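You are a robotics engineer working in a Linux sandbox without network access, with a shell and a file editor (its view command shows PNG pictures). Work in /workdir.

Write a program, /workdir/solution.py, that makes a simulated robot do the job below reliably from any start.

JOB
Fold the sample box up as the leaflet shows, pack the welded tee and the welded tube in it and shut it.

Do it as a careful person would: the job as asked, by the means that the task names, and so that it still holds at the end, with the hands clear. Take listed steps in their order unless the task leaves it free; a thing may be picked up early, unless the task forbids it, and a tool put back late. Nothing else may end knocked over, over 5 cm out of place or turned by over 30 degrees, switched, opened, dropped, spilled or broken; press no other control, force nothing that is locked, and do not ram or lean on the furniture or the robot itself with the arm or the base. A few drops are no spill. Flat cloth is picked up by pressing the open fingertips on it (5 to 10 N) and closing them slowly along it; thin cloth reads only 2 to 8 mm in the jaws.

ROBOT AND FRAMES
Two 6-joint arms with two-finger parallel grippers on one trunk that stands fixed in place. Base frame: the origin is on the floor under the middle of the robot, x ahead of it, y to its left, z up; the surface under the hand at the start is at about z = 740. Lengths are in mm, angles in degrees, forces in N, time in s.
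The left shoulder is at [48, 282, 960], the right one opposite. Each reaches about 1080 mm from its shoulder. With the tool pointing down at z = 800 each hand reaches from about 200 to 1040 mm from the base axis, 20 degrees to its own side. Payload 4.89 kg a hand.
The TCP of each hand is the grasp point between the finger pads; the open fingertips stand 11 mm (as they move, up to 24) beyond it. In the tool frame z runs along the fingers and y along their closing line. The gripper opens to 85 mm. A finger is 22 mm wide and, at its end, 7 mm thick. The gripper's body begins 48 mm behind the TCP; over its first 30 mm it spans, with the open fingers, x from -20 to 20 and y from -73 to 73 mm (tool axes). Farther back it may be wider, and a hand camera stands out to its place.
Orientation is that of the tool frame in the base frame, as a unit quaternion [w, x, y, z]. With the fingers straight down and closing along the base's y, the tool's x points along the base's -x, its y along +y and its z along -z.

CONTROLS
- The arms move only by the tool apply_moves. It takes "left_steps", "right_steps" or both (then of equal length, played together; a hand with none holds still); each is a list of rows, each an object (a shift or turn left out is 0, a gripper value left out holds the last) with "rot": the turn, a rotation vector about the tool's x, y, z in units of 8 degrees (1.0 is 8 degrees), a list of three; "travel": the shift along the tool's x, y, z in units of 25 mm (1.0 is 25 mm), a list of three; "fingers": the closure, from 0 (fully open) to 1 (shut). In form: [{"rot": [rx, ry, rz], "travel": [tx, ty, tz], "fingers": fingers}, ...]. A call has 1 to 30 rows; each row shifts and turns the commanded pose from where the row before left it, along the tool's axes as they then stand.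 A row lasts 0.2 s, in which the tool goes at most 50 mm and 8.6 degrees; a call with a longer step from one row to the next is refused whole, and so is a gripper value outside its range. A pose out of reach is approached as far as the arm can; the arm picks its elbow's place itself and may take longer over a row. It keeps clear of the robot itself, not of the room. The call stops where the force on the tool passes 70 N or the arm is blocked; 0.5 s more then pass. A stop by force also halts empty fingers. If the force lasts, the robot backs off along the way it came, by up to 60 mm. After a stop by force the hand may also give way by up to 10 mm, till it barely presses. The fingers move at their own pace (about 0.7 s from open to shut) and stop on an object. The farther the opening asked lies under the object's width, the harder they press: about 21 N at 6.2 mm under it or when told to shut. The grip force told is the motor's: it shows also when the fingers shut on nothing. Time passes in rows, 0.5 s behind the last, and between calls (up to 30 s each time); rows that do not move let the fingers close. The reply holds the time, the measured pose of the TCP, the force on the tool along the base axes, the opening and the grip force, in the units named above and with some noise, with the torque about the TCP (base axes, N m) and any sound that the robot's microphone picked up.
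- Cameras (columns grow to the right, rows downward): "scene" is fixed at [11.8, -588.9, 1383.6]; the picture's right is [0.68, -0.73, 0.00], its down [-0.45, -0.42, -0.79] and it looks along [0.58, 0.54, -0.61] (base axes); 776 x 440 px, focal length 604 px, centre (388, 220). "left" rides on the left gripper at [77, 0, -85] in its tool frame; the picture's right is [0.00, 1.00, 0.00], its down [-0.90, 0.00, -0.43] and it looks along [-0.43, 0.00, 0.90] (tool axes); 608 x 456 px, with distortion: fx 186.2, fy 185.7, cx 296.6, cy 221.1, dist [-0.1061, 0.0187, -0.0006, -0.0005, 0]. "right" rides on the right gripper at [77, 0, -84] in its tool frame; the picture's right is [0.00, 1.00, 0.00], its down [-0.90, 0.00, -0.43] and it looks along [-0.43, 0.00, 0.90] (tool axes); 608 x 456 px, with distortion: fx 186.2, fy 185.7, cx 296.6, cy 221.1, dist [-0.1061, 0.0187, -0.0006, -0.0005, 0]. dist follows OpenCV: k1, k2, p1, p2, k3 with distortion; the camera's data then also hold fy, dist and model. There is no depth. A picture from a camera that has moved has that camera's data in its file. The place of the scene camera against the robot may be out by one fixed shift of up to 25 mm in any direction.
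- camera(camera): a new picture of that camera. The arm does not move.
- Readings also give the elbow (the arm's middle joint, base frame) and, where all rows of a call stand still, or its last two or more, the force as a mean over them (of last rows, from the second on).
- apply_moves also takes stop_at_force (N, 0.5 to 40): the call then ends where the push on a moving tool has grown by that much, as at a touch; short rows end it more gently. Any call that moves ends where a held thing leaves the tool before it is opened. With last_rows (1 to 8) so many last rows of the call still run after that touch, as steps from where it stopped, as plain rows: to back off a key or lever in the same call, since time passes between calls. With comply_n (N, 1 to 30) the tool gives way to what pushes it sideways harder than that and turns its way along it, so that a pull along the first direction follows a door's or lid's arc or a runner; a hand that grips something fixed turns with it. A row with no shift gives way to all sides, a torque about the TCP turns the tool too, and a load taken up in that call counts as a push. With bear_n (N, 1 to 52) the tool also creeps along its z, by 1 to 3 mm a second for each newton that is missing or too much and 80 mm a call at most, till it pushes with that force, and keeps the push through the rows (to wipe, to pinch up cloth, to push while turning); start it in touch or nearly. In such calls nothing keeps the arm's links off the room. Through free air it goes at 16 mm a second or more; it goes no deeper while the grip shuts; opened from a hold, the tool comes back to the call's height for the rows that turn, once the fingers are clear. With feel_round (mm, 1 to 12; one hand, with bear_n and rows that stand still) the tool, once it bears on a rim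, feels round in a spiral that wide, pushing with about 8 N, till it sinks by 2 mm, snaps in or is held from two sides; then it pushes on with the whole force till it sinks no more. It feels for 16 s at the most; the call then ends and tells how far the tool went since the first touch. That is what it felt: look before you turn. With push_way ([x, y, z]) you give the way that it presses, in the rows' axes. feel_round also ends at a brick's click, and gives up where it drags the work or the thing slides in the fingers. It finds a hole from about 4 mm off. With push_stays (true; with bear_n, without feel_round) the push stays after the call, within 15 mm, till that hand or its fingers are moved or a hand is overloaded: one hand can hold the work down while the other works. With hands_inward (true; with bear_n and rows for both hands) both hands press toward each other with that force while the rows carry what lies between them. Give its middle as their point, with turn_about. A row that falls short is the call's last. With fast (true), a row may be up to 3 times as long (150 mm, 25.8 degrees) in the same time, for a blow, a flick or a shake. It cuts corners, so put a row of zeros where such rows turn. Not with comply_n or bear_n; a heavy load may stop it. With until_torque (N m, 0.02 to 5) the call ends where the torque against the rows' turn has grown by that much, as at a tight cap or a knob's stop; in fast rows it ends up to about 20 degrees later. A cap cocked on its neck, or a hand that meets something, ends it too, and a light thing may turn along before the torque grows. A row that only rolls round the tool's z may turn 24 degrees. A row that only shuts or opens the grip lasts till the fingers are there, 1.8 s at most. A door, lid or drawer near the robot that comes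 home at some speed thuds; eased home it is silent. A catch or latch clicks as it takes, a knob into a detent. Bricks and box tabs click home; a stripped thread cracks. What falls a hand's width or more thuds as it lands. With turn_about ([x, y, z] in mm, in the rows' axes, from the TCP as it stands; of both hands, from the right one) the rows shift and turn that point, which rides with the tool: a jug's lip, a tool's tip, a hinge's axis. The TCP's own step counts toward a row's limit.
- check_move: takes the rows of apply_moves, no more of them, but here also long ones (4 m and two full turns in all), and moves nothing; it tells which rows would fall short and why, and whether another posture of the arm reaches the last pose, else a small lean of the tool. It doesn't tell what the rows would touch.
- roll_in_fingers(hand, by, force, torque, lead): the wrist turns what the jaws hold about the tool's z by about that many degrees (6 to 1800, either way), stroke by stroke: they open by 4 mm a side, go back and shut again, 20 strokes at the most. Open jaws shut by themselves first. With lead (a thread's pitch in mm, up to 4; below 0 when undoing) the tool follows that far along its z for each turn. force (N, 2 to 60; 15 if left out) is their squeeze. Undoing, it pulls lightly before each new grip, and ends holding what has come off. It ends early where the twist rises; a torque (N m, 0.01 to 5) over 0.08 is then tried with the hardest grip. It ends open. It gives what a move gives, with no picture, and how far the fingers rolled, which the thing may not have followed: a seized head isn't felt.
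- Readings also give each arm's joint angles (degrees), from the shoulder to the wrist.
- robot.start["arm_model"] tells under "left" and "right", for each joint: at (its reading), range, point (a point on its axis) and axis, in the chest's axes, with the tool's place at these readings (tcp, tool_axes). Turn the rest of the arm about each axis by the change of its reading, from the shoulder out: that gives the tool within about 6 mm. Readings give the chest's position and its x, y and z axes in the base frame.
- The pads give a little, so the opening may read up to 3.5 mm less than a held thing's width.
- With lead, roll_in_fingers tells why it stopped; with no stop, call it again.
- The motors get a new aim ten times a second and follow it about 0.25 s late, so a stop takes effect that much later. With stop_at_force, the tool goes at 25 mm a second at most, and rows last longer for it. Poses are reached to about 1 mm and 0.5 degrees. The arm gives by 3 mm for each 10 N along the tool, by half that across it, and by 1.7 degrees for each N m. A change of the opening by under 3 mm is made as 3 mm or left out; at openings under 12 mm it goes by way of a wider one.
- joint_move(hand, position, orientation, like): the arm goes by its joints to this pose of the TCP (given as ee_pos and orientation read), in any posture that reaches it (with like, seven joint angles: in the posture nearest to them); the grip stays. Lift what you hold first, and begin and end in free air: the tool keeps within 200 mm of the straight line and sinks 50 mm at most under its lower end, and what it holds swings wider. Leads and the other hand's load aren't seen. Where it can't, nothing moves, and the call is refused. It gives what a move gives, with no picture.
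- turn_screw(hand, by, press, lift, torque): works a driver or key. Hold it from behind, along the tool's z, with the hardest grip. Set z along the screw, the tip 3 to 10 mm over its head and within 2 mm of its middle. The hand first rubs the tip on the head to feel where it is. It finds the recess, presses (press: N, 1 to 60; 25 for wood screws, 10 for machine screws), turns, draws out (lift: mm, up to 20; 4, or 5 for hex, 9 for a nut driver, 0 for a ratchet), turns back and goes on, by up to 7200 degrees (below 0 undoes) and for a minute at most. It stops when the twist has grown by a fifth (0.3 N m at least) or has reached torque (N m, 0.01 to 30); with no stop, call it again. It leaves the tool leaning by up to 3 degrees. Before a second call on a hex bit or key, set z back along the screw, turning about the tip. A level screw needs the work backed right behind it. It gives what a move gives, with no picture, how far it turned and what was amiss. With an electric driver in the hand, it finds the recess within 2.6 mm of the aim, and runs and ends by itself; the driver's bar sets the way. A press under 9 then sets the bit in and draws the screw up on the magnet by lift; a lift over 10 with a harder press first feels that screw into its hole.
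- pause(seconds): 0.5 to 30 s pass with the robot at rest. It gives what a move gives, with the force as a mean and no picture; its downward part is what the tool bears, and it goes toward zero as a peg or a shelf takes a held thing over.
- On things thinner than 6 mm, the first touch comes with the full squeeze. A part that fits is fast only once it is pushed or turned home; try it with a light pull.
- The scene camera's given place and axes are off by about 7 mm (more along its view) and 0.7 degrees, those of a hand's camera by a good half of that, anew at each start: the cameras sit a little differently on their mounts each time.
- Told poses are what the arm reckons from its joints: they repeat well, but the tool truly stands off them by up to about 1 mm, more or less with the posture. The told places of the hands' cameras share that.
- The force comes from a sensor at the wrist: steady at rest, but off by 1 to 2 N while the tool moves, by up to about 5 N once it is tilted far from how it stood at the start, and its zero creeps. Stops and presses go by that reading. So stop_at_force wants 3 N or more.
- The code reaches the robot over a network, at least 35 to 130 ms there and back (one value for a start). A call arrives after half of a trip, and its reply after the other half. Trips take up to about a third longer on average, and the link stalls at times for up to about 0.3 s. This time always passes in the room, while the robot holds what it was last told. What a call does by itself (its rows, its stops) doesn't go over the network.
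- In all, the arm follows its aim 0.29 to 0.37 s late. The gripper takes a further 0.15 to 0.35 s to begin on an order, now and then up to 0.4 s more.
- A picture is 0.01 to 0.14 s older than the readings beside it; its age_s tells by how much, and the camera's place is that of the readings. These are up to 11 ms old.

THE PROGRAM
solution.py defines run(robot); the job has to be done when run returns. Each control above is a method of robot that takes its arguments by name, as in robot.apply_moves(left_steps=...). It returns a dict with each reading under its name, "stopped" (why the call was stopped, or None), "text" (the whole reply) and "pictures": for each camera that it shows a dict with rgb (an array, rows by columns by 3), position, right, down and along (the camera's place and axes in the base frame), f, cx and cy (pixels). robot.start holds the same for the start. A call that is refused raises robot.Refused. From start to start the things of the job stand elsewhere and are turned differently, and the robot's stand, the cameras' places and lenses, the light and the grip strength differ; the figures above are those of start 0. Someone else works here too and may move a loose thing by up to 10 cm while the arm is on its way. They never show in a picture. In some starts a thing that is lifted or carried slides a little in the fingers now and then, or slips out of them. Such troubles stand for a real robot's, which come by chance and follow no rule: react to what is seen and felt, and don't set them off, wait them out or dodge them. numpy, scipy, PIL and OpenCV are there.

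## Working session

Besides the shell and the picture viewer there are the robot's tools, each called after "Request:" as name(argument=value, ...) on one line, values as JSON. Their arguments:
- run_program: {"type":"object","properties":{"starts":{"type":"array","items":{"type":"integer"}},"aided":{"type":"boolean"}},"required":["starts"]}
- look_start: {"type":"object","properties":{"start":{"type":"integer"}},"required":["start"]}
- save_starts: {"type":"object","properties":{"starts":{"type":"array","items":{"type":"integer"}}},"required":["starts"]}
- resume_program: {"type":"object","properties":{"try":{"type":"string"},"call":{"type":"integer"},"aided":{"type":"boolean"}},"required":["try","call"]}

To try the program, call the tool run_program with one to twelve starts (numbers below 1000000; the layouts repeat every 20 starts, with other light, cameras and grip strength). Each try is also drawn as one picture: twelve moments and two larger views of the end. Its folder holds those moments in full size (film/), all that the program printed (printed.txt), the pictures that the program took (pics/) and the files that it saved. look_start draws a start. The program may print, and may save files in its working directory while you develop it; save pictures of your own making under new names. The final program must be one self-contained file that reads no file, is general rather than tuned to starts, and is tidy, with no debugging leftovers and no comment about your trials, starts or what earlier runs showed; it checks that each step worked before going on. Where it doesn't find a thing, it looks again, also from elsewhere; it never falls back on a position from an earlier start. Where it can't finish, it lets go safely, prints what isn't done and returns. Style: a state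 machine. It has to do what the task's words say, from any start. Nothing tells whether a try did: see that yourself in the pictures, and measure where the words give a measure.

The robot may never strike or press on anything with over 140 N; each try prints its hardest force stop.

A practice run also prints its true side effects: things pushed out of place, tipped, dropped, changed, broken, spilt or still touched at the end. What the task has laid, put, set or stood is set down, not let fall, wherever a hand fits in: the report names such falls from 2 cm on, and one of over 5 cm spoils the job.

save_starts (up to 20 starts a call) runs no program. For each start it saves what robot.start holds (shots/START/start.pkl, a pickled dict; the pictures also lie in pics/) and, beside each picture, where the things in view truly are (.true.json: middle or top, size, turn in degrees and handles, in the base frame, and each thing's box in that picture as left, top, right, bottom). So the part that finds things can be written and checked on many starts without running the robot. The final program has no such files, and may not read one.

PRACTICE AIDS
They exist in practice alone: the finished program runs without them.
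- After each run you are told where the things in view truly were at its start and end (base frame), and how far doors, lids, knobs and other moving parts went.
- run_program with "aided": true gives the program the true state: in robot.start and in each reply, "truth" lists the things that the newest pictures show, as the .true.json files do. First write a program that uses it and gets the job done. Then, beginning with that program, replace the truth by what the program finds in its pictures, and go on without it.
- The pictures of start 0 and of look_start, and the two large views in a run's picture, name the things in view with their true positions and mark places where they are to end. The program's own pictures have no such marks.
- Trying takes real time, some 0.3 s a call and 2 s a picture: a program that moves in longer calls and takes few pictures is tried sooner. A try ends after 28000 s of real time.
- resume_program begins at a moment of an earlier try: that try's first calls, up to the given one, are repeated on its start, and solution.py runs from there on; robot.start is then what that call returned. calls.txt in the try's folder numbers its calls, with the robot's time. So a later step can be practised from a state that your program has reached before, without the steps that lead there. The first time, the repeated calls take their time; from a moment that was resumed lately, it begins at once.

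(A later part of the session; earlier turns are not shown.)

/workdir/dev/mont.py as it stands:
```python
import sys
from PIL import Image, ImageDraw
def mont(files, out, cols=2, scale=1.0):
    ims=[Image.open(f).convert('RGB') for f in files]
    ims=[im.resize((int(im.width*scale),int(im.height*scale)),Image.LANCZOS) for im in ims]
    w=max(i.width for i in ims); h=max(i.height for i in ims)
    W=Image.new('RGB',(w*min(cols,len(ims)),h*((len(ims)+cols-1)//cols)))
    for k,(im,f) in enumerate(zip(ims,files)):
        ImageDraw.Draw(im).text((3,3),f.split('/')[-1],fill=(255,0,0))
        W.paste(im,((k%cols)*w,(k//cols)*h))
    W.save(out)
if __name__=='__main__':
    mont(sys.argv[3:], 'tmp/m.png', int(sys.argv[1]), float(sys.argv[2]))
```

Request:
run_program(starts=[2,10,14,18], aided=true)

```text
start 2: the program ran to its end; ended at 43 s after 25 calls; force stops 0; side effects: none; picture: runs/038_start2/film.png
truly, at the start (base frame, mm): sample box middle [408.0, 65.0, 741.0], turned 5.0 degrees; welded tee middle [607.0, -299.0, 750.0], turned -19.0 degrees; sample box inside top [408.0, 67.0, 743.0], turned 5.0 degrees; welded tube middle [490.0, 498.0, 750.0], turned 15.0 degrees; sample box right lid wing middle [495.0, 284.0, 741.0], turned to 0.0 degrees (shut 90.0, open 0.0); sample box right front ear middle [533.0, -32.0, 741.0], turned to -0.0 degrees (shut 90.0, open 0.0); leaflet middle [720.0, 46.0, 873.0], turned -92.0 degrees; sample box inner wall middle [422.0, -96.0, 741.0], turned to 0.0 degrees (shut 90.0, open 0.0); sample box wall top middle [420.0, -69.0, 741.0], turned to -0.0 degrees (shut 90.0, open 0.0); sample box front wall middle [417.0, -41.0, 741.0], turned to -0.0 degrees (shut 90.0, open 0.0); sample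 box lid flap middle [381.0, 368.0, 741.0], turned to 0.0 degrees (shut 90.0, open 0.0); sample box right back ear middle [514.0, 180.0, 741.0], turned to 0.0 degrees (shut 90.0, open 0.0); sample box right side middle [524.0, 75.0, 741.0], turned to 0.0 degrees (shut 90.0, open 0.0); sample box lid middle [390.0, 271.0, 741.0], turned to 0.0 degrees (shut 90.0, open 0.0); yellow plug middle [443.0, 676.0, 748.0], turned -90.0 degrees; sample box left front ear middle [302.0, -52.0, 741.0], turned to -0.0 degrees (shut 90.0, open 0.0)
truly, at the end (base frame, mm): sample box middle [408.0, 65.0, 741.0], turned 5.0 degrees; welded tee middle [607.0, -299.0, 750.0], turned -19.0 degrees; sample box inside top [408.0, 67.0, 743.0], turned 5.0 degrees; welded tube middle [490.0, 498.0, 750.0], turned 15.0 degrees; sample box lid flap middle [381.0, 368.0, 741.0], turned to 0.0 degrees (shut 90.0, open 0.0); yellow plug middle [443.0, 676.0, 748.0], turned -90.0 degrees; sample box right lid wing middle [495.0, 284.0, 741.0], turned to 0.0 degrees (shut 90.0, open 0.0); sample box lid middle [390.0, 271.0, 741.0], turned to 0.0 degrees (shut 90.0, open 0.0); sample box left lid wing middle [284.0, 265.0, 741.0], turned to 0.0 degrees (shut 90.0, open 0.0); sample box right back ear middle [514.0, 180.0, 741.0], turned to 0.0 degrees (shut 90.0, open 0.0); sample box back wall middle [399.0, 171.0, 741.0], turned to -0.0 degrees (shut 90.0, open 0.0)
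truly, parts that move: sample box right lid wing turns from 90 (shut) to 0 (open) degrees: 0 at the start, 0 to 0 on the way, 0 at the end; sample box right front ear turns from 90 (shut) to 0 (open) degrees: -0 at the start, -0 to -0 on the way, -0 at the end; sample box inner wall turns from 90 (shut) to 0 (open) degrees: 0 at the start, 0 to 0 on the way, 0 at the end; sample box wall top turns from 90 (shut) to 0 (open) degrees: -0 at the start, -0 to -0 on the way, -0 at the end; sample box front wall turns from 90 (shut) to 0 (open) degrees: -0 at the start, -0 to -0 on the way, -0 at the end; sample box lid flap turns from 90 (shut) to 0 (open) degrees: 0 at the start, 0 to 0 on the way, 0 at the end; sample box right back ear turns from 90 (shut) to 0 (open) degrees: 0 at the start, 0 to 0 on the way, 0 at the end; sample box right side turns from 90 (shut) to 0 (open) degrees: 0 at the start, 0 to 0 on the way, 0 at the end

start 10: the program ran to its end; ended at 39 s after 23 calls; force stops 0; side effects: none; picture: runs/038_start10/film.png
truly, at the start (base frame, mm): sample box middle [431.0, -48.0, 741.0], turned 10.0 degrees; welded tee middle [561.0, -343.0, 750.0], turned -175.0 degrees; sample box inside top [431.0, -46.0, 743.0], turned 10.0 degrees; welded tube middle [441.0, 414.0, 750.0], turned 70.0 degrees; sample box inner wall middle [460.0, -207.0, 741.0], turned to -0.0 degrees (shut 90.0, open 0.0); sample box wall top middle [455.0, -180.0, 741.0], turned to -0.0 degrees (shut 90.0, open 0.0); sample box right front ear middle [564.0, -133.0, 741.0], turned to -0.0 degrees (shut 90.0, open 0.0); sample box front wall middle [450.0, -152.0, 741.0], turned to -0.0 degrees (shut 90.0, open 0.0); sample box right lid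 wing middle [497.0, 178.0, 741.0], turned to 0.0 degrees (shut 90.0, open 0.0); leaflet middle [753.0, 26.0, 873.0], turned -96.0 degrees; sample box left front ear middle [336.0, -174.0, 741.0], turned to -0.0 degrees (shut 90.0, open 0.0); sample box right back ear middle [526.0, 77.0, 741.0], turned to 0.0 degrees (shut 90.0, open 0.0); sample box right side middle [545.0, -27.0, 741.0], turned to 0.0 degrees (shut 90.0, open 0.0); sample box lid flap middle [376.0, 251.0, 741.0], turned to 0.0 degrees (shut 90.0, open 0.0); sample box lid middle [394.0, 156.0, 741.0], turned to -0.0 degrees (shut 90.0, open 0.0); sample box back wall middle [412.0, 57.0, 741.0], turned to -0.0 degrees (shut 90.0, open 0.0)
truly, at the end (base frame, mm): sample box middle [431.0, -48.0, 741.0], turned 10.0 degrees; welded tee middle [561.0, -343.0, 750.0], turned -175.0 degrees; sample box inside top [431.0, -46.0, 743.0], turned 10.0 degrees; welded tube middle [441.0, 414.0, 750.0], turned 70.0 degrees; yellow plug middle [493.0, 676.0, 748.0], turned -90.0 degrees; sample box lid flap middle [376.0, 251.0, 741.0], turned to 0.0 degrees (shut 90.0, open 0.0); sample box inner wall middle [460.0, -207.0, 741.0], turned to -0.0 degrees (shut 90.0, open 0.0); sample box right lid wing middle [497.0, 178.0, 741.0], turned to 0.0 degrees (shut 90.0, open 0.0); sample box wall top middle [455.0, -180.0, 741.0], turned to -0.0 degrees (shut 90.0, open 0.0); sample box front wall middle [450.0, -152.0, 741.0], turned to -0.0 degrees (shut 90.0, open 0.0); sample box lid middle [394.0, 156.0, 741.0], turned to -0.0 degrees (shut 90.0, open 0.0); sample box left front ear middle [336.0, -174.0, 741.0], turned to -0.0 degrees (shut 90.0, open 0.0); sample box right front ear middle [564.0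, -133.0, 741.0], turned to -0.0 degrees (shut 90.0, open 0.0)
truly, parts that move: sample box inner wall turns from 90 (shut) to 0 (open) degrees: -0 at the start, -0 to -0 on the way, -0 at the end; sample box wall top turns from 90 (shut) to 0 (open) degrees: -0 at the start, -0 to -0 on the way, -0 at the end; sample box right front ear turns from 90 (shut) to 0 (open) degrees: -0 at the start, -0 to -0 on the way, -0 at the end; sample box front wall turns from 90 (shut) to 0 (open) degrees: -0 at the start, -0 to -0 on the way, -0 at the end; sample box right lid wing turns from 90 (shut) to 0 (open) degrees: 0 at the start, 0 to 0 on the way, 0 at the end; sample box left front ear turns from 90 (shut) to 0 (open) degrees: -0 at the start, -0 to -0 on the way, -0 at the end; sample box right back ear turns from 90 (shut) to 0 (open) degrees: 0 at the start, 0 to 0 on the way, 0 at the end; sample box right side turns from 90 (shut) to 0 (open) degrees: 0 at the start, 0 to 0 on the way, 0 at the end

start 14: the program ran to its end; ended at 41 s after 24 calls; force stops 0; side effects: none; picture: runs/038_start14/film.png
truly, at the start (base frame, mm): sample box middle [598.0, -42.0, 741.0], turned 161.0 degrees; welded tee middle [597.0, -433.0, 750.0], turned 0.0 degrees; sample box inside top [597.0, -44.0, 743.0], turned 161.0 degrees; welded tube middle [607.0, 269.0, 750.0], turned 127.0 degrees; sample box right front ear middle [522.0, 97.0, 741.0], turned to -0.0 degrees (shut 90.0, open 0.0); sample box left lid wing middle [631.0, -275.0, 741.0], turned to 0.0 degrees (shut 90.0, open 0.0); sample box inner wall middle [649.0, 111.0, 741.0], turned to 0.0 degrees (shut 90.0, open 0.0); sample box wall top middle [641.0, 85.0, 741.0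], turned to -0.0 degrees (shut 90.0, open 0.0); sample box front wall middle [632.0, 59.0, 741.0], turned to -0.0 degrees (shut 90.0, open 0.0); sample box left back ear middle [674.0, -179.0, 741.0], turned to 0.0 degrees (shut 90.0, open 0.0); sample box right side middle [488.0, -5.0, 741.0], turned to 0.0 degrees (shut 90.0, open 0.0); sample box lid middle [532.0, -239.0, 741.0], turned to 0.0 degrees (shut 90.0, open 0.0); sample box lid flap middle [501.0, -330.0, 741.0], turned to 0.0 degrees (shut 90.0, open 0.0); sample box back wall middle [564.0, -143.0, 741.0], turned to -0.0 degrees (shut 90.0, open 0.0); leaflet middle [880.0, -72.0, 873.0], turned -91.0 degrees; sample box left side middle [708.0, -79.0, 741.0], turned to 0.0 degrees (shut 90.0, open 0.0)
truly, at the end (base frame, mm): sample box middle [598.0, -42.0, 741.0], turned 161.0 degrees; welded tee middle [597.0, -433.0, 750.0], turned 0.0 degrees; sample box inside top [597.0, -44.0, 743.0], turned 161.0 degrees; welded tube middle [607.0, 269.0, 750.0], turned 127.0 degrees; yellow plug middle [593.0, 577.0, 748.0], turned -90.0 degrees; sample box lid flap middle [501.0, -330.0, 741.0], turned to 0.0 degrees (shut 90.0, open 0.0); sample box lid middle [532.0, -239.0, 741.0], turned to 0.0 degrees (shut 90.0, open 0.0); sample box left lid wing middle [631.0, -275.0, 741.0], turned to 0.0 degrees (shut 90.0, open 0.0); sample box right lid wing middle [430.0, -208.0, 741.0], turned to 0.0 degrees (shut 90.0, open 0.0); sample box back wall middle [564.0, -143.0, 741.0], turned to -0.0 degrees (shut 90.0, open 0.0); sample box left back ear middle [674.0, -179.0, 741.0], turned to 0.0 degrees (shut 90.0, open 0.0)
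truly, parts that move: sample box right front ear turns from 90 (shut) to 0 (open) degrees: -0 at the start, -0 to -0 on the way, -0 at the end; sample box left lid wing turns from 90 (shut) to 0 (open) degrees: 0 at the start, 0 to 0 on the way, 0 at the end; sample box inner wall turns from 90 (shut) to 0 (open) degrees: 0 at the start, 0 to 0 on the way, 0 at the end; sample box wall top turns from 90 (shut) to 0 (open) degrees: -0 at the start, -0 to -0 on the way, -0 at the end; sample box front wall turns from 90 (shut) to 0 (open) degrees: -0 at the start, -0 to -0 on the way, -0 at the end; sample box left back ear turns from 90 (shut) to 0 (open) degrees: 0 at the start, 0 to 0 on the way, 0 at the end; sample box right side turns from 90 (shut) to 0 (open) degrees: 0 at the start, 0 to 0 on the way, 0 at the end; sample box lid turns from 90 (shut) to 0 (open) degrees: 0 at the start, 0 to 0 on the way, 0 at the end

start 18: the program ran to its end; ended at 39 s after 23 calls; force stops 0; side effects: none; picture: runs/038_start18/film.png
truly, at the start (base frame, mm): sample box middle [394.0, 18.0, 741.0], turned 17.0 degrees; welded tee middle [628.0, -315.0, 750.0], turned -76.0 degrees; sample box inside top [394.0, 20.0, 743.0], turned 17.0 degrees; welded tube middle [455.0, 382.0, 750.0], turned -95.0 degrees; sample box right lid wing middle [436.0, 250.0, 741.0], turned to 0.0 degrees (shut 90.0, open 0.0); sample box right back ear middle [475.0, 153.0, 741.0], turned to 0.0 degrees (shut 90.0, open 0.0); sample box lid flap middle [308.0, 309.0, 741.0], turned to 0.0 degrees (shut 90.0, open 0.0); sample box lid middle [335.0, 217.0, 741.0], turned to -0.0 degrees (shut 90.0, open 0.0); leaflet middle [707.0, 61.0, 873.0], turned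 -88.0 degrees; sample box back wall middle [364.0, 120.0, 741.0], turned to -0.0 degrees (shut 90.0, open 0.0); sample box inner wall middle [440.0, -137.0, 741.0], turned to -0.0 degrees (shut 90.0, open 0.0); sample box right front ear middle [536.0, -52.0, 741.0], turned to -0.0 degrees (shut 90.0, open 0.0); sample box right side middle [506.0, 51.0, 741.0], turned to 0.0 degrees (shut 90.0, open 0.0); sample box wall top middle [433.0, -110.0, 741.0], turned to -0.0 degrees (shut 90.0, open 0.0); sample box front wall middle [425.0, -84.0, 741.0], turned to -0.0 degrees (shut 90.0, open 0.0); sample box left lid wing middle [233.0, 190.0, 741.0], turned to 0.0 degrees (shut 90.0, open 0.0)
truly, at the end (base frame, mm): sample box middle [394.0, 18.0, 741.0], turned 17.0 degrees; welded tee middle [628.0, -315.0, 750.0], turned -76.0 degrees; sample box inside top [394.0, 20.0, 743.0], turned 17.0 degrees; welded tube middle [455.0, 382.0, 750.0], turned -95.0 degrees; yellow plug middle [443.0, 676.0, 748.0], turned -90.0 degrees; sample box right lid wing middle [436.0, 250.0, 741.0], turned to 0.0 degrees (shut 90.0, open 0.0); sample box lid flap middle [308.0, 309.0, 741.0], turned to 0.0 degrees (shut 90.0, open 0.0); sample box lid middle [335.0, 217.0, 741.0], turned to -0.0 degrees (shut 90.0, open 0.0); sample box right back ear middle [475.0, 153.0, 741.0], turned to 0.0 degrees (shut 90.0, open 0.0); sample box inner wall middle [440.0, -137.0, 741.0], turned to -0.0 degrees (shut 90.0, open 0.0)
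truly, parts that move: sample box right lid wing turns from 90 (shut) to 0 (open) degrees: 0 at the start, 0 to 0 on the way, 0 at the end; sample box right back ear turns from 90 (shut) to 0 (open) degrees: 0 at the start, 0 to 0 on the way, 0 at the end; sample box lid flap turns from 90 (shut) to 0 (open) degrees: 0 at the start, 0 to 0 on the way, 0 at the end; sample box lid turns from 90 (shut) to 0 (open) degrees: -0 at the start, -0 to -0 on the way, -0 at the end; sample box back wall turns from 90 (shut) to 0 (open) degrees: -0 at the start, -0 to -0 on the way, -0 at the end; sample box inner wall turns from 90 (shut) to 0 (open) degrees: -0 at the start, -0 to -0 on the way, -0 at the end; sample box right front ear turns from 90 (shut) to 0 (open) degrees: -0 at the start, -0 to -0 on the way, -0 at the end; sample box right side turns from 90 (shut) to 0 (open) degrees: 0 at the start, 0 to 0 on the way, 0 at the end
```

```bash
cd /workdir; ls runs | tail -4; ls runs/*_start10/pics; cat runs/*_start10/pics/002_left.json; python3 dev/mont.py 4 0.7 $(ls runs/*_start10/pics/*t.png | grep -v /000_) $(ls runs/*_start18/pics/*t.png | grep -v /000_ | head -2)
```

```text
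038_start10
038_start14
038_start18
038_start2
000_left.json
000_left.png
000_right.json
000_right.png
000_scene.json
000_scene.png
003_left.json
003_left.png
006_left.json
006_left.png
008_left.json
008_left.png
011_left.json
011_left.png
013_left.json
013_left.png
017_right.json
017_right.png
020_right.json
020_right.png
022_right.json
022_right.png
025_right.json
025_right.png
027_right.json
027_right.pngcat: 'runs/*_start10/pics/002_left.json': No such file or directory
```

View /workdir/tmp/m.png

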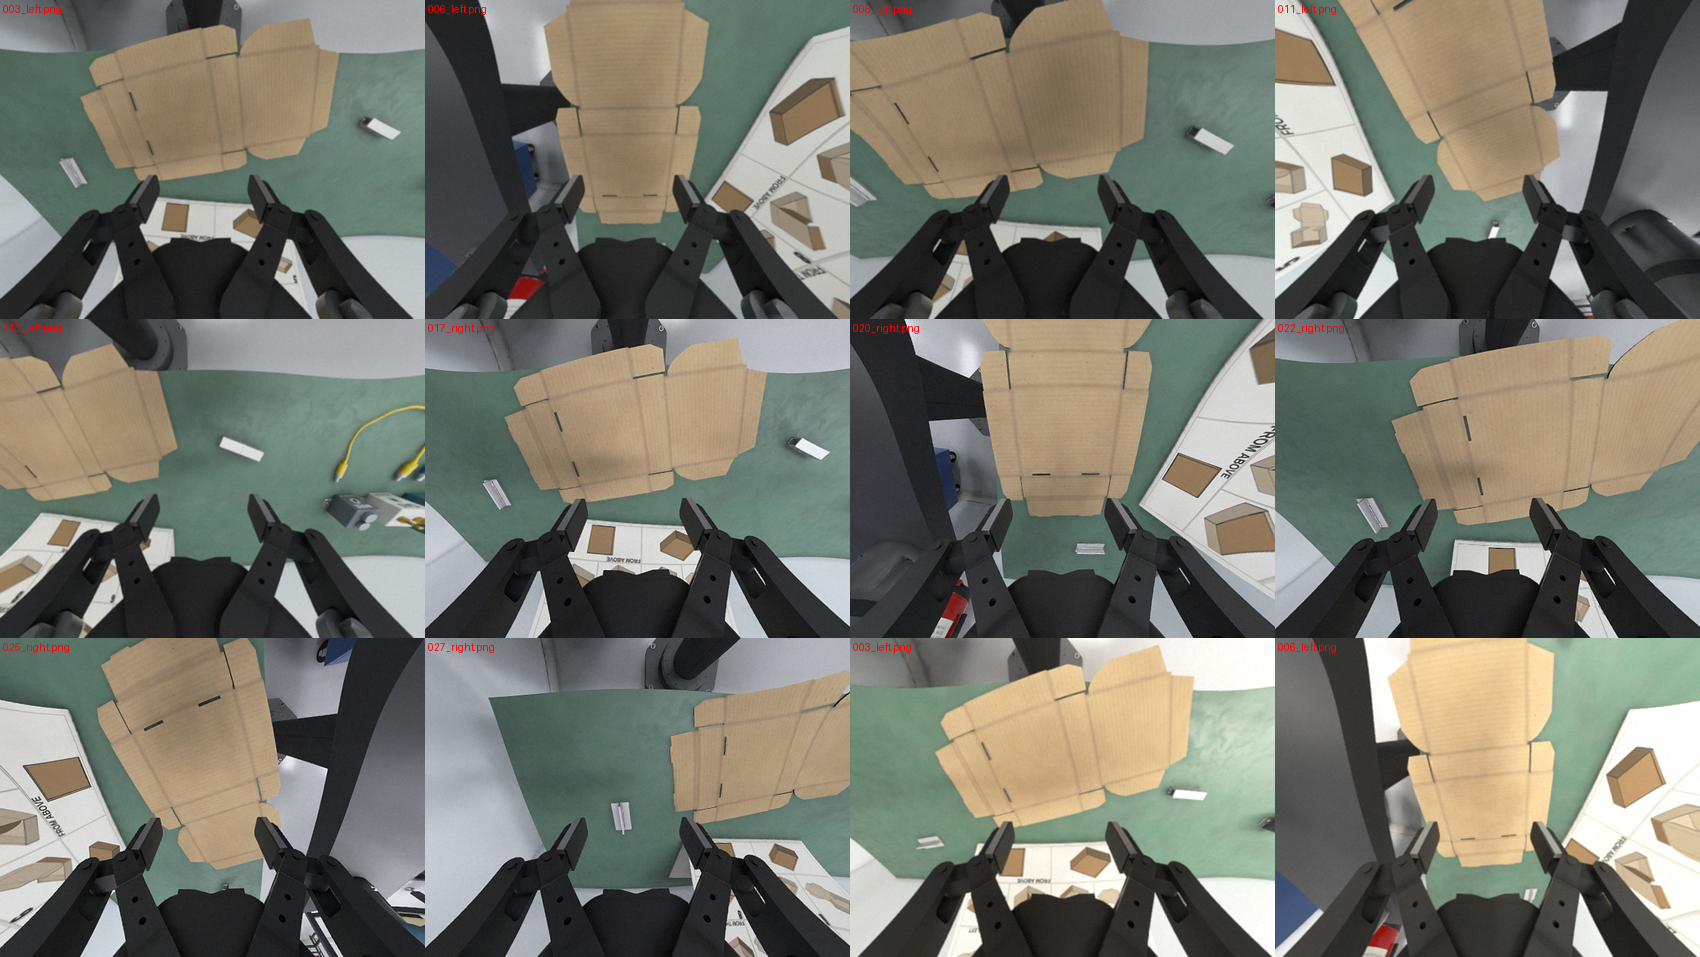

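```bash
cd /workdir && ls dev runs | head -120
```

```text
dev:
arm.py
base.py
core.py
dbg.py
e1.py
e10.py
e11.py
e12.py
e13.py
e14.py
e15.py
e16.py
e17.py
e18.py
e19.py
e2.py
e20.py
e21.py
e22.py
e23.py
e24.py
e3.py
e4.py
e5.py
e6.py
e7.py
e8.py
e9.py
l.sh
mk.sh
mont.py
vis.py
x.py

runs:
002_start0
003_start1
004_start1
005_start1
006_start1
007_start1
008_start1
009_start1
010_start1
011_start1
012_start1
013_start1
014_start1
015_start1
016_start1
017_start1
018_start1
019_start1
020_start1
021_start1
022_start1
023_start1
024_start1
025_start1
026_start1
027_start1
028_start1
029_start1
030_start1
031_start1
032_start1
033_start1
034_start1
035_start1
036_start1
037_start1
038_start10
038_start14
038_start18
038_start2
```

```bash
cd /workdir && cat dev/core.py dev/dbg.py dev/mk.sh dev/l.sh dev/mont.py dev/vis.py
```

```text
import numpy as np
import cv2
from scipy.spatial.transform import Rotation

TABLE = 740.0
UP = np.array([0.0, 0.0, 1.0])


def unit(v):
    v = np.asarray(v, float)
    return v / np.linalg.norm(v)


def turn(axis, degrees):
    return Rotation.from_rotvec(unit(axis) * np.radians(degrees)).as_matrix()


def rotvec(R):
    return np.degrees(Rotation.from_matrix(R).as_rotvec())


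def sind(a):
    return np.sin(np.radians(a))


def cosd(a):
    return np.cos(np.radians(a))


def finger_reach(width):
    """How far the fingertips stand beyond the TCP at this opening."""
    return np.sqrt(57.15 ** 2 - (width / 2 - 4.9) ** 2) - 32.9


class Trouble(Exception):
    """A step did not work."""


class Rig:
    """The robot's link, with the latest readings."""

    def __init__(self, robot):
        self.robot = robot
        self.reading = robot.start
        self.hands = {name: Hand(self, name) for name in ('left', 'right')}

    def play(self, rows, **options):
        """Runs rows ({hand: rows}) together; tells why they were stopped, if they were."""
        count = max(len(r) for r in rows.values())
        parts = -(-count // 30)
        size = -(-count // parts)
        for i in range(0, count, size):
            steps = {h.name + '_steps': (r + [{}] * (count - len(r)))[i:i + size] for h, r in rows.items()}
            self.reading = self.robot.apply_moves(**steps, **options)
            if self.reading['stopped']:
                break
        return self.reading['stopped']

    def picture(self, camera):
        return self.robot.camera(camera=camera)['pictures'][camera]


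class Hand:
    """One arm; keeps the pose that it was last told to take."""

    def __init__(self, rig, name):
        self.rig, self.name = rig, name
        self.p, self.R = self.pose()
        self.width = 85.0

    def read(self, what):
        return np.array(self.rig.reading[self.name + '_' + what], float)

    def pose(self):
        return self.read('ee_pos'), Rotation.from_quat(np.roll(self.read('orientation'), -1)).as_matrix()

    def force(self):
        return self.read('wrist_force')

    def rows(self, poses, step, width=None, spin=7.0):
        rows = []
        for p, R in poses:
            shift, twist = p - self.p, rotvec(self.R.T @ R)
            n = int(max(1, np.ceil(np.linalg.norm(shift) / step), np.ceil(np.linalg.norm(twist) / spin)))
            for i in range(n):
                axes = self.R @ Rotation.from_rotvec(np.radians(twist) * i / n).as_matrix()
                rows.append({'travel': (axes.T @ shift / n / 25).tolist(), 'rot': (twist / n / 8).tolist()})
            self.p, self.R = np.array(p, float), R
        if width is not None:
            self.width = width
            rows[0]['fingers'] = float(np.clip(1 - width / 85, 0, 1))
        return rows

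    def move(self, *poses, step=8.0, width=None, rest=0, **options):
        """Goes through the poses; may touch things."""
        stopped = self.rig.play({self: self.rows(poses or [(self.p, self.R)], step, width) + [{}] * rest}, **options)
        if stopped or 'bear_n' in options:
            self.p = self.pose()[0]
        return stopped

    def fly(self, *poses, step=35.0, width=None):
        """Goes through free air, and makes up for what the arm is off at the end."""
        for _ in range(3):
            stopped = self.move(*poses, step=step, width=width)
            p, R = self.pose()
            if not stopped and np.linalg.norm(p - self.p) < 1.5 and np.linalg.norm(rotvec(R.T @ self.R)) < 0.7:
                return
            self.p, self.R = p, R
            if stopped and 'held thing' not in stopped:
                break
            poses, width = poses[-1:], None
        raise Trouble('the %s arm did not get where it should (%s)' % (self.name, stopped))

    def bear(self, force, way, *poses, step=8.0):
        """Pushes along a way of the base frame with a force, through the poses and after them."""
        return self.move(*poses, step=step, rest=0 if poses else 3, bear_n=force, push_stays=True,
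                         push_way=(self.R.T @ unit(way)).tolist())


# ---------------------------------------------------------------- development aids
import os, time, pickle, json
LOG = open('log.txt', 'w')
def log(*a):
    print(*a, file=LOG); LOG.flush()
SHORT = {'left side': 'LS', 'right side': 'RS', 'front wall': 'FW', 'back wall': 'BW', 'wall top': 'top', 'inner wall': 'in', 'lid': 'lid', 'lid flap': 'flap',
         'left lid wing': 'LW', 'right lid wing': 'RW', 'left front ear': 'lfe', 'right front ear': 'rfe', 'left back ear': 'lbe', 'right back ear': 'rbe'}
class D:
    n = 0; T = {}; quiet = False; frame = None; shown = {}; off = {}
def fmt(v): return ' '.join('%.0f' % x for x in v)
def truth_line(r):
    T = {t['name'].replace('sample box ', ''): t for t in r.get('truth') or []}
    D.T.update(T)
    out = []
    for n, t in sorted(T.items()):
        if n in SHORT and abs(t['now'] - D.shown.get(n, 0)) > 1.5:
            out.append('%s=%.0f' % (SHORT[n], t['now'])); D.shown[n] = t['now']
        elif n in ('sample box', 'welded tee', 'welded tube'):
            v = '%s@%d,%d,%d/%d/%d' % ({'sample box': ''}.get(n, n[7:]), *t['centre'], t['yaw'], t['tilt'])
            if D.shown.get(n) != v: out.append(v); D.shown[n] = v
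    return ' '.join(out)
class Spy:
    def __init__(self, robot):
        self._r = robot; self.start = robot.start; self.Refused = robot.Refused
        log('start', truth_line(robot.start))
    def __getattr__(self, name):
        f = getattr(self._r, name)
        def call(**kw):
            r = f(**kw); D.n += 1
            keep = dict(D.shown); s = truth_line(r)
            if name == 'apply_moves':
                extra = [l[:60] for l in r['text'].split('\n') if not l.startswith(('left', 'right', 't:', 'chest', 'hardest', 'stops so'))]
                h = 'left' if 'left_steps' in kw else 'right'; o = 'left' if h == 'right' else 'right'
                p = np.array(r[h + '_ee_pos']); R = Rotation.from_quat(np.roll(r[h + '_orientation'], -1)).as_matrix()
                p = p + R @ [0, 0, finger_reach(r[h + '_gripper_width'])]
                F, G = np.array(r[h + '_wrist_force']), np.array(r[o + '_wrist_force'])
                if D.frame is not None:
                    C, A = D.frame(); p = A.T @ (p - C); F = A.T @ F; G = A.T @ G
                if not D.quiet or extra:
                    log('#%d %.0fs %s tip %s F %s w%.0f oF %s | %s %s' % (D.n, r['t'], h[0], fmt(p), fmt(F), r[h + '_gripper_width'], fmt(G), s, extra or ''))
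                else: D.shown = keep
            elif name == 'camera':
                if s: log('#%d cam %s | %s' % (D.n, kw['camera'], s))
            elif name != 'check_move':
                log('#%d %s | %s' % (D.n, name, s))
            return r
        return call
cd /workdir; cat dev/core.py dev/dbg.py dev/x.py dev/$1.py > solution.py; python3 -m py_compile solution.py
#!/bin/bash
# show the last run's log; montage its last N pictures
d=$(ls -d /workdir/runs/* | tail -1)
cut -c1-${W:-260} $d/log.txt | tail -${T:-70}
[ -n "$1" ] && python3 /workdir/dev/mont.py ${2:-3} ${3:-1} $(ls $d/pics/*.png | grep -v /000_ | tail -$1)
echo $d
import sys
from PIL import Image, ImageDraw
def mont(files, out, cols=2, scale=1.0):
    ims=[Image.open(f).convert('RGB') for f in files]
    ims=[im.resize((int(im.width*scale),int(im.height*scale)),Image.LANCZOS) for im in ims]
    w=max(i.width for i in ims); h=max(i.height for i in ims)
    W=Image.new('RGB',(w*min(cols,len(ims)),h*((len(ims)+cols-1)//cols)))
    for k,(im,f) in enumerate(zip(ims,files)):
        ImageDraw.Draw(im).text((3,3),f.split('/')[-1],fill=(255,0,0))
        W.paste(im,((k%cols)*w,(k//cols)*h))
    W.save(out)
if __name__=='__main__':
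    mont(sys.argv[3:], 'tmp/m.png', int(sys.argv[1]), float(sys.argv[2]))
import numpy as np, cv2, json
def load(path):
    c=json.load(open(path.replace('.png','.json')))
    c={k:(np.array(v) if isinstance(v,list) else v) for k,v in c.items()}
    c['rgb']=cv2.imread(path)[:,:,::-1].copy()
    return c
def project(c,P):
    d=np.asarray(P,float)-c['position']
    z=d@c['along']; zz=np.maximum(z,1e-3)
    x=d@c['right']/zz; y=d@c['down']/zz
    r2=x*x+y*y
    if 'dist' in c:
        k1,k2,p1,p2,k3=c['dist']
        g=1+k1*r2+k2*r2*r2+k3*r2**3
        x,y=x*g+2*p1*x*y+p2*(r2+2*x*x), y*g+p1*(r2+2*y*y)+2*p2*x*y
    uv=np.stack([c['f']*x+c['cx'],c.get('fy',c['f'])*y+c['cy']],-1)
    uv[(z<1)|(r2>6)]=-1e4
    return uv
def ortho(c,C,yaw,xr,yr,s,z=742.5):
    xs=np.arange(xr[0],xr[1],1/s); ys=np.arange(yr[0],yr[1],1/s)
    Y,X=np.meshgrid(ys,xs)
    a=np.radians(yaw)
    P=np.stack([C[0]+X*np.cos(a)-Y*np.sin(a),C[1]+X*np.sin(a)+Y*np.cos(a),X*0+z],-1)
    uv=project(c,P).astype(np.float32)
    return cv2.remap(c['rgb'],uv[...,0],uv[...,1],cv2.INTER_CUBIC)
def grid(im,xr,yr,s,step=20):
    im=im.copy(); ov=im.copy()
    for x in range(int(np.ceil(xr[0]/step))*step,xr[1],step):
        cv2.line(ov,(0,int((x-xr[0])*s)),(im.shape[1],int((x-xr[0])*s)),(0,0,255),1)
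        cv2.putText(im,str(x),(0,int((x-xr[0])*s)),0,0.4,(255,0,0))
    for y in range(int(np.ceil(yr[0]/step))*step,yr[1],step):
        cv2.line(ov,(int((y-yr[0])*s),0),(int((y-yr[0])*s),im.shape[0]),(0,0,255),1)
        cv2.putText(im,str(y),(int((y-yr[0])*s),12),0,0.4,(255,0,0))
    return cv2.addWeighted(im,0.75,ov,0.25,0)
def save(n,im): cv2.imwrite(n,im[:,:,::-1])
```

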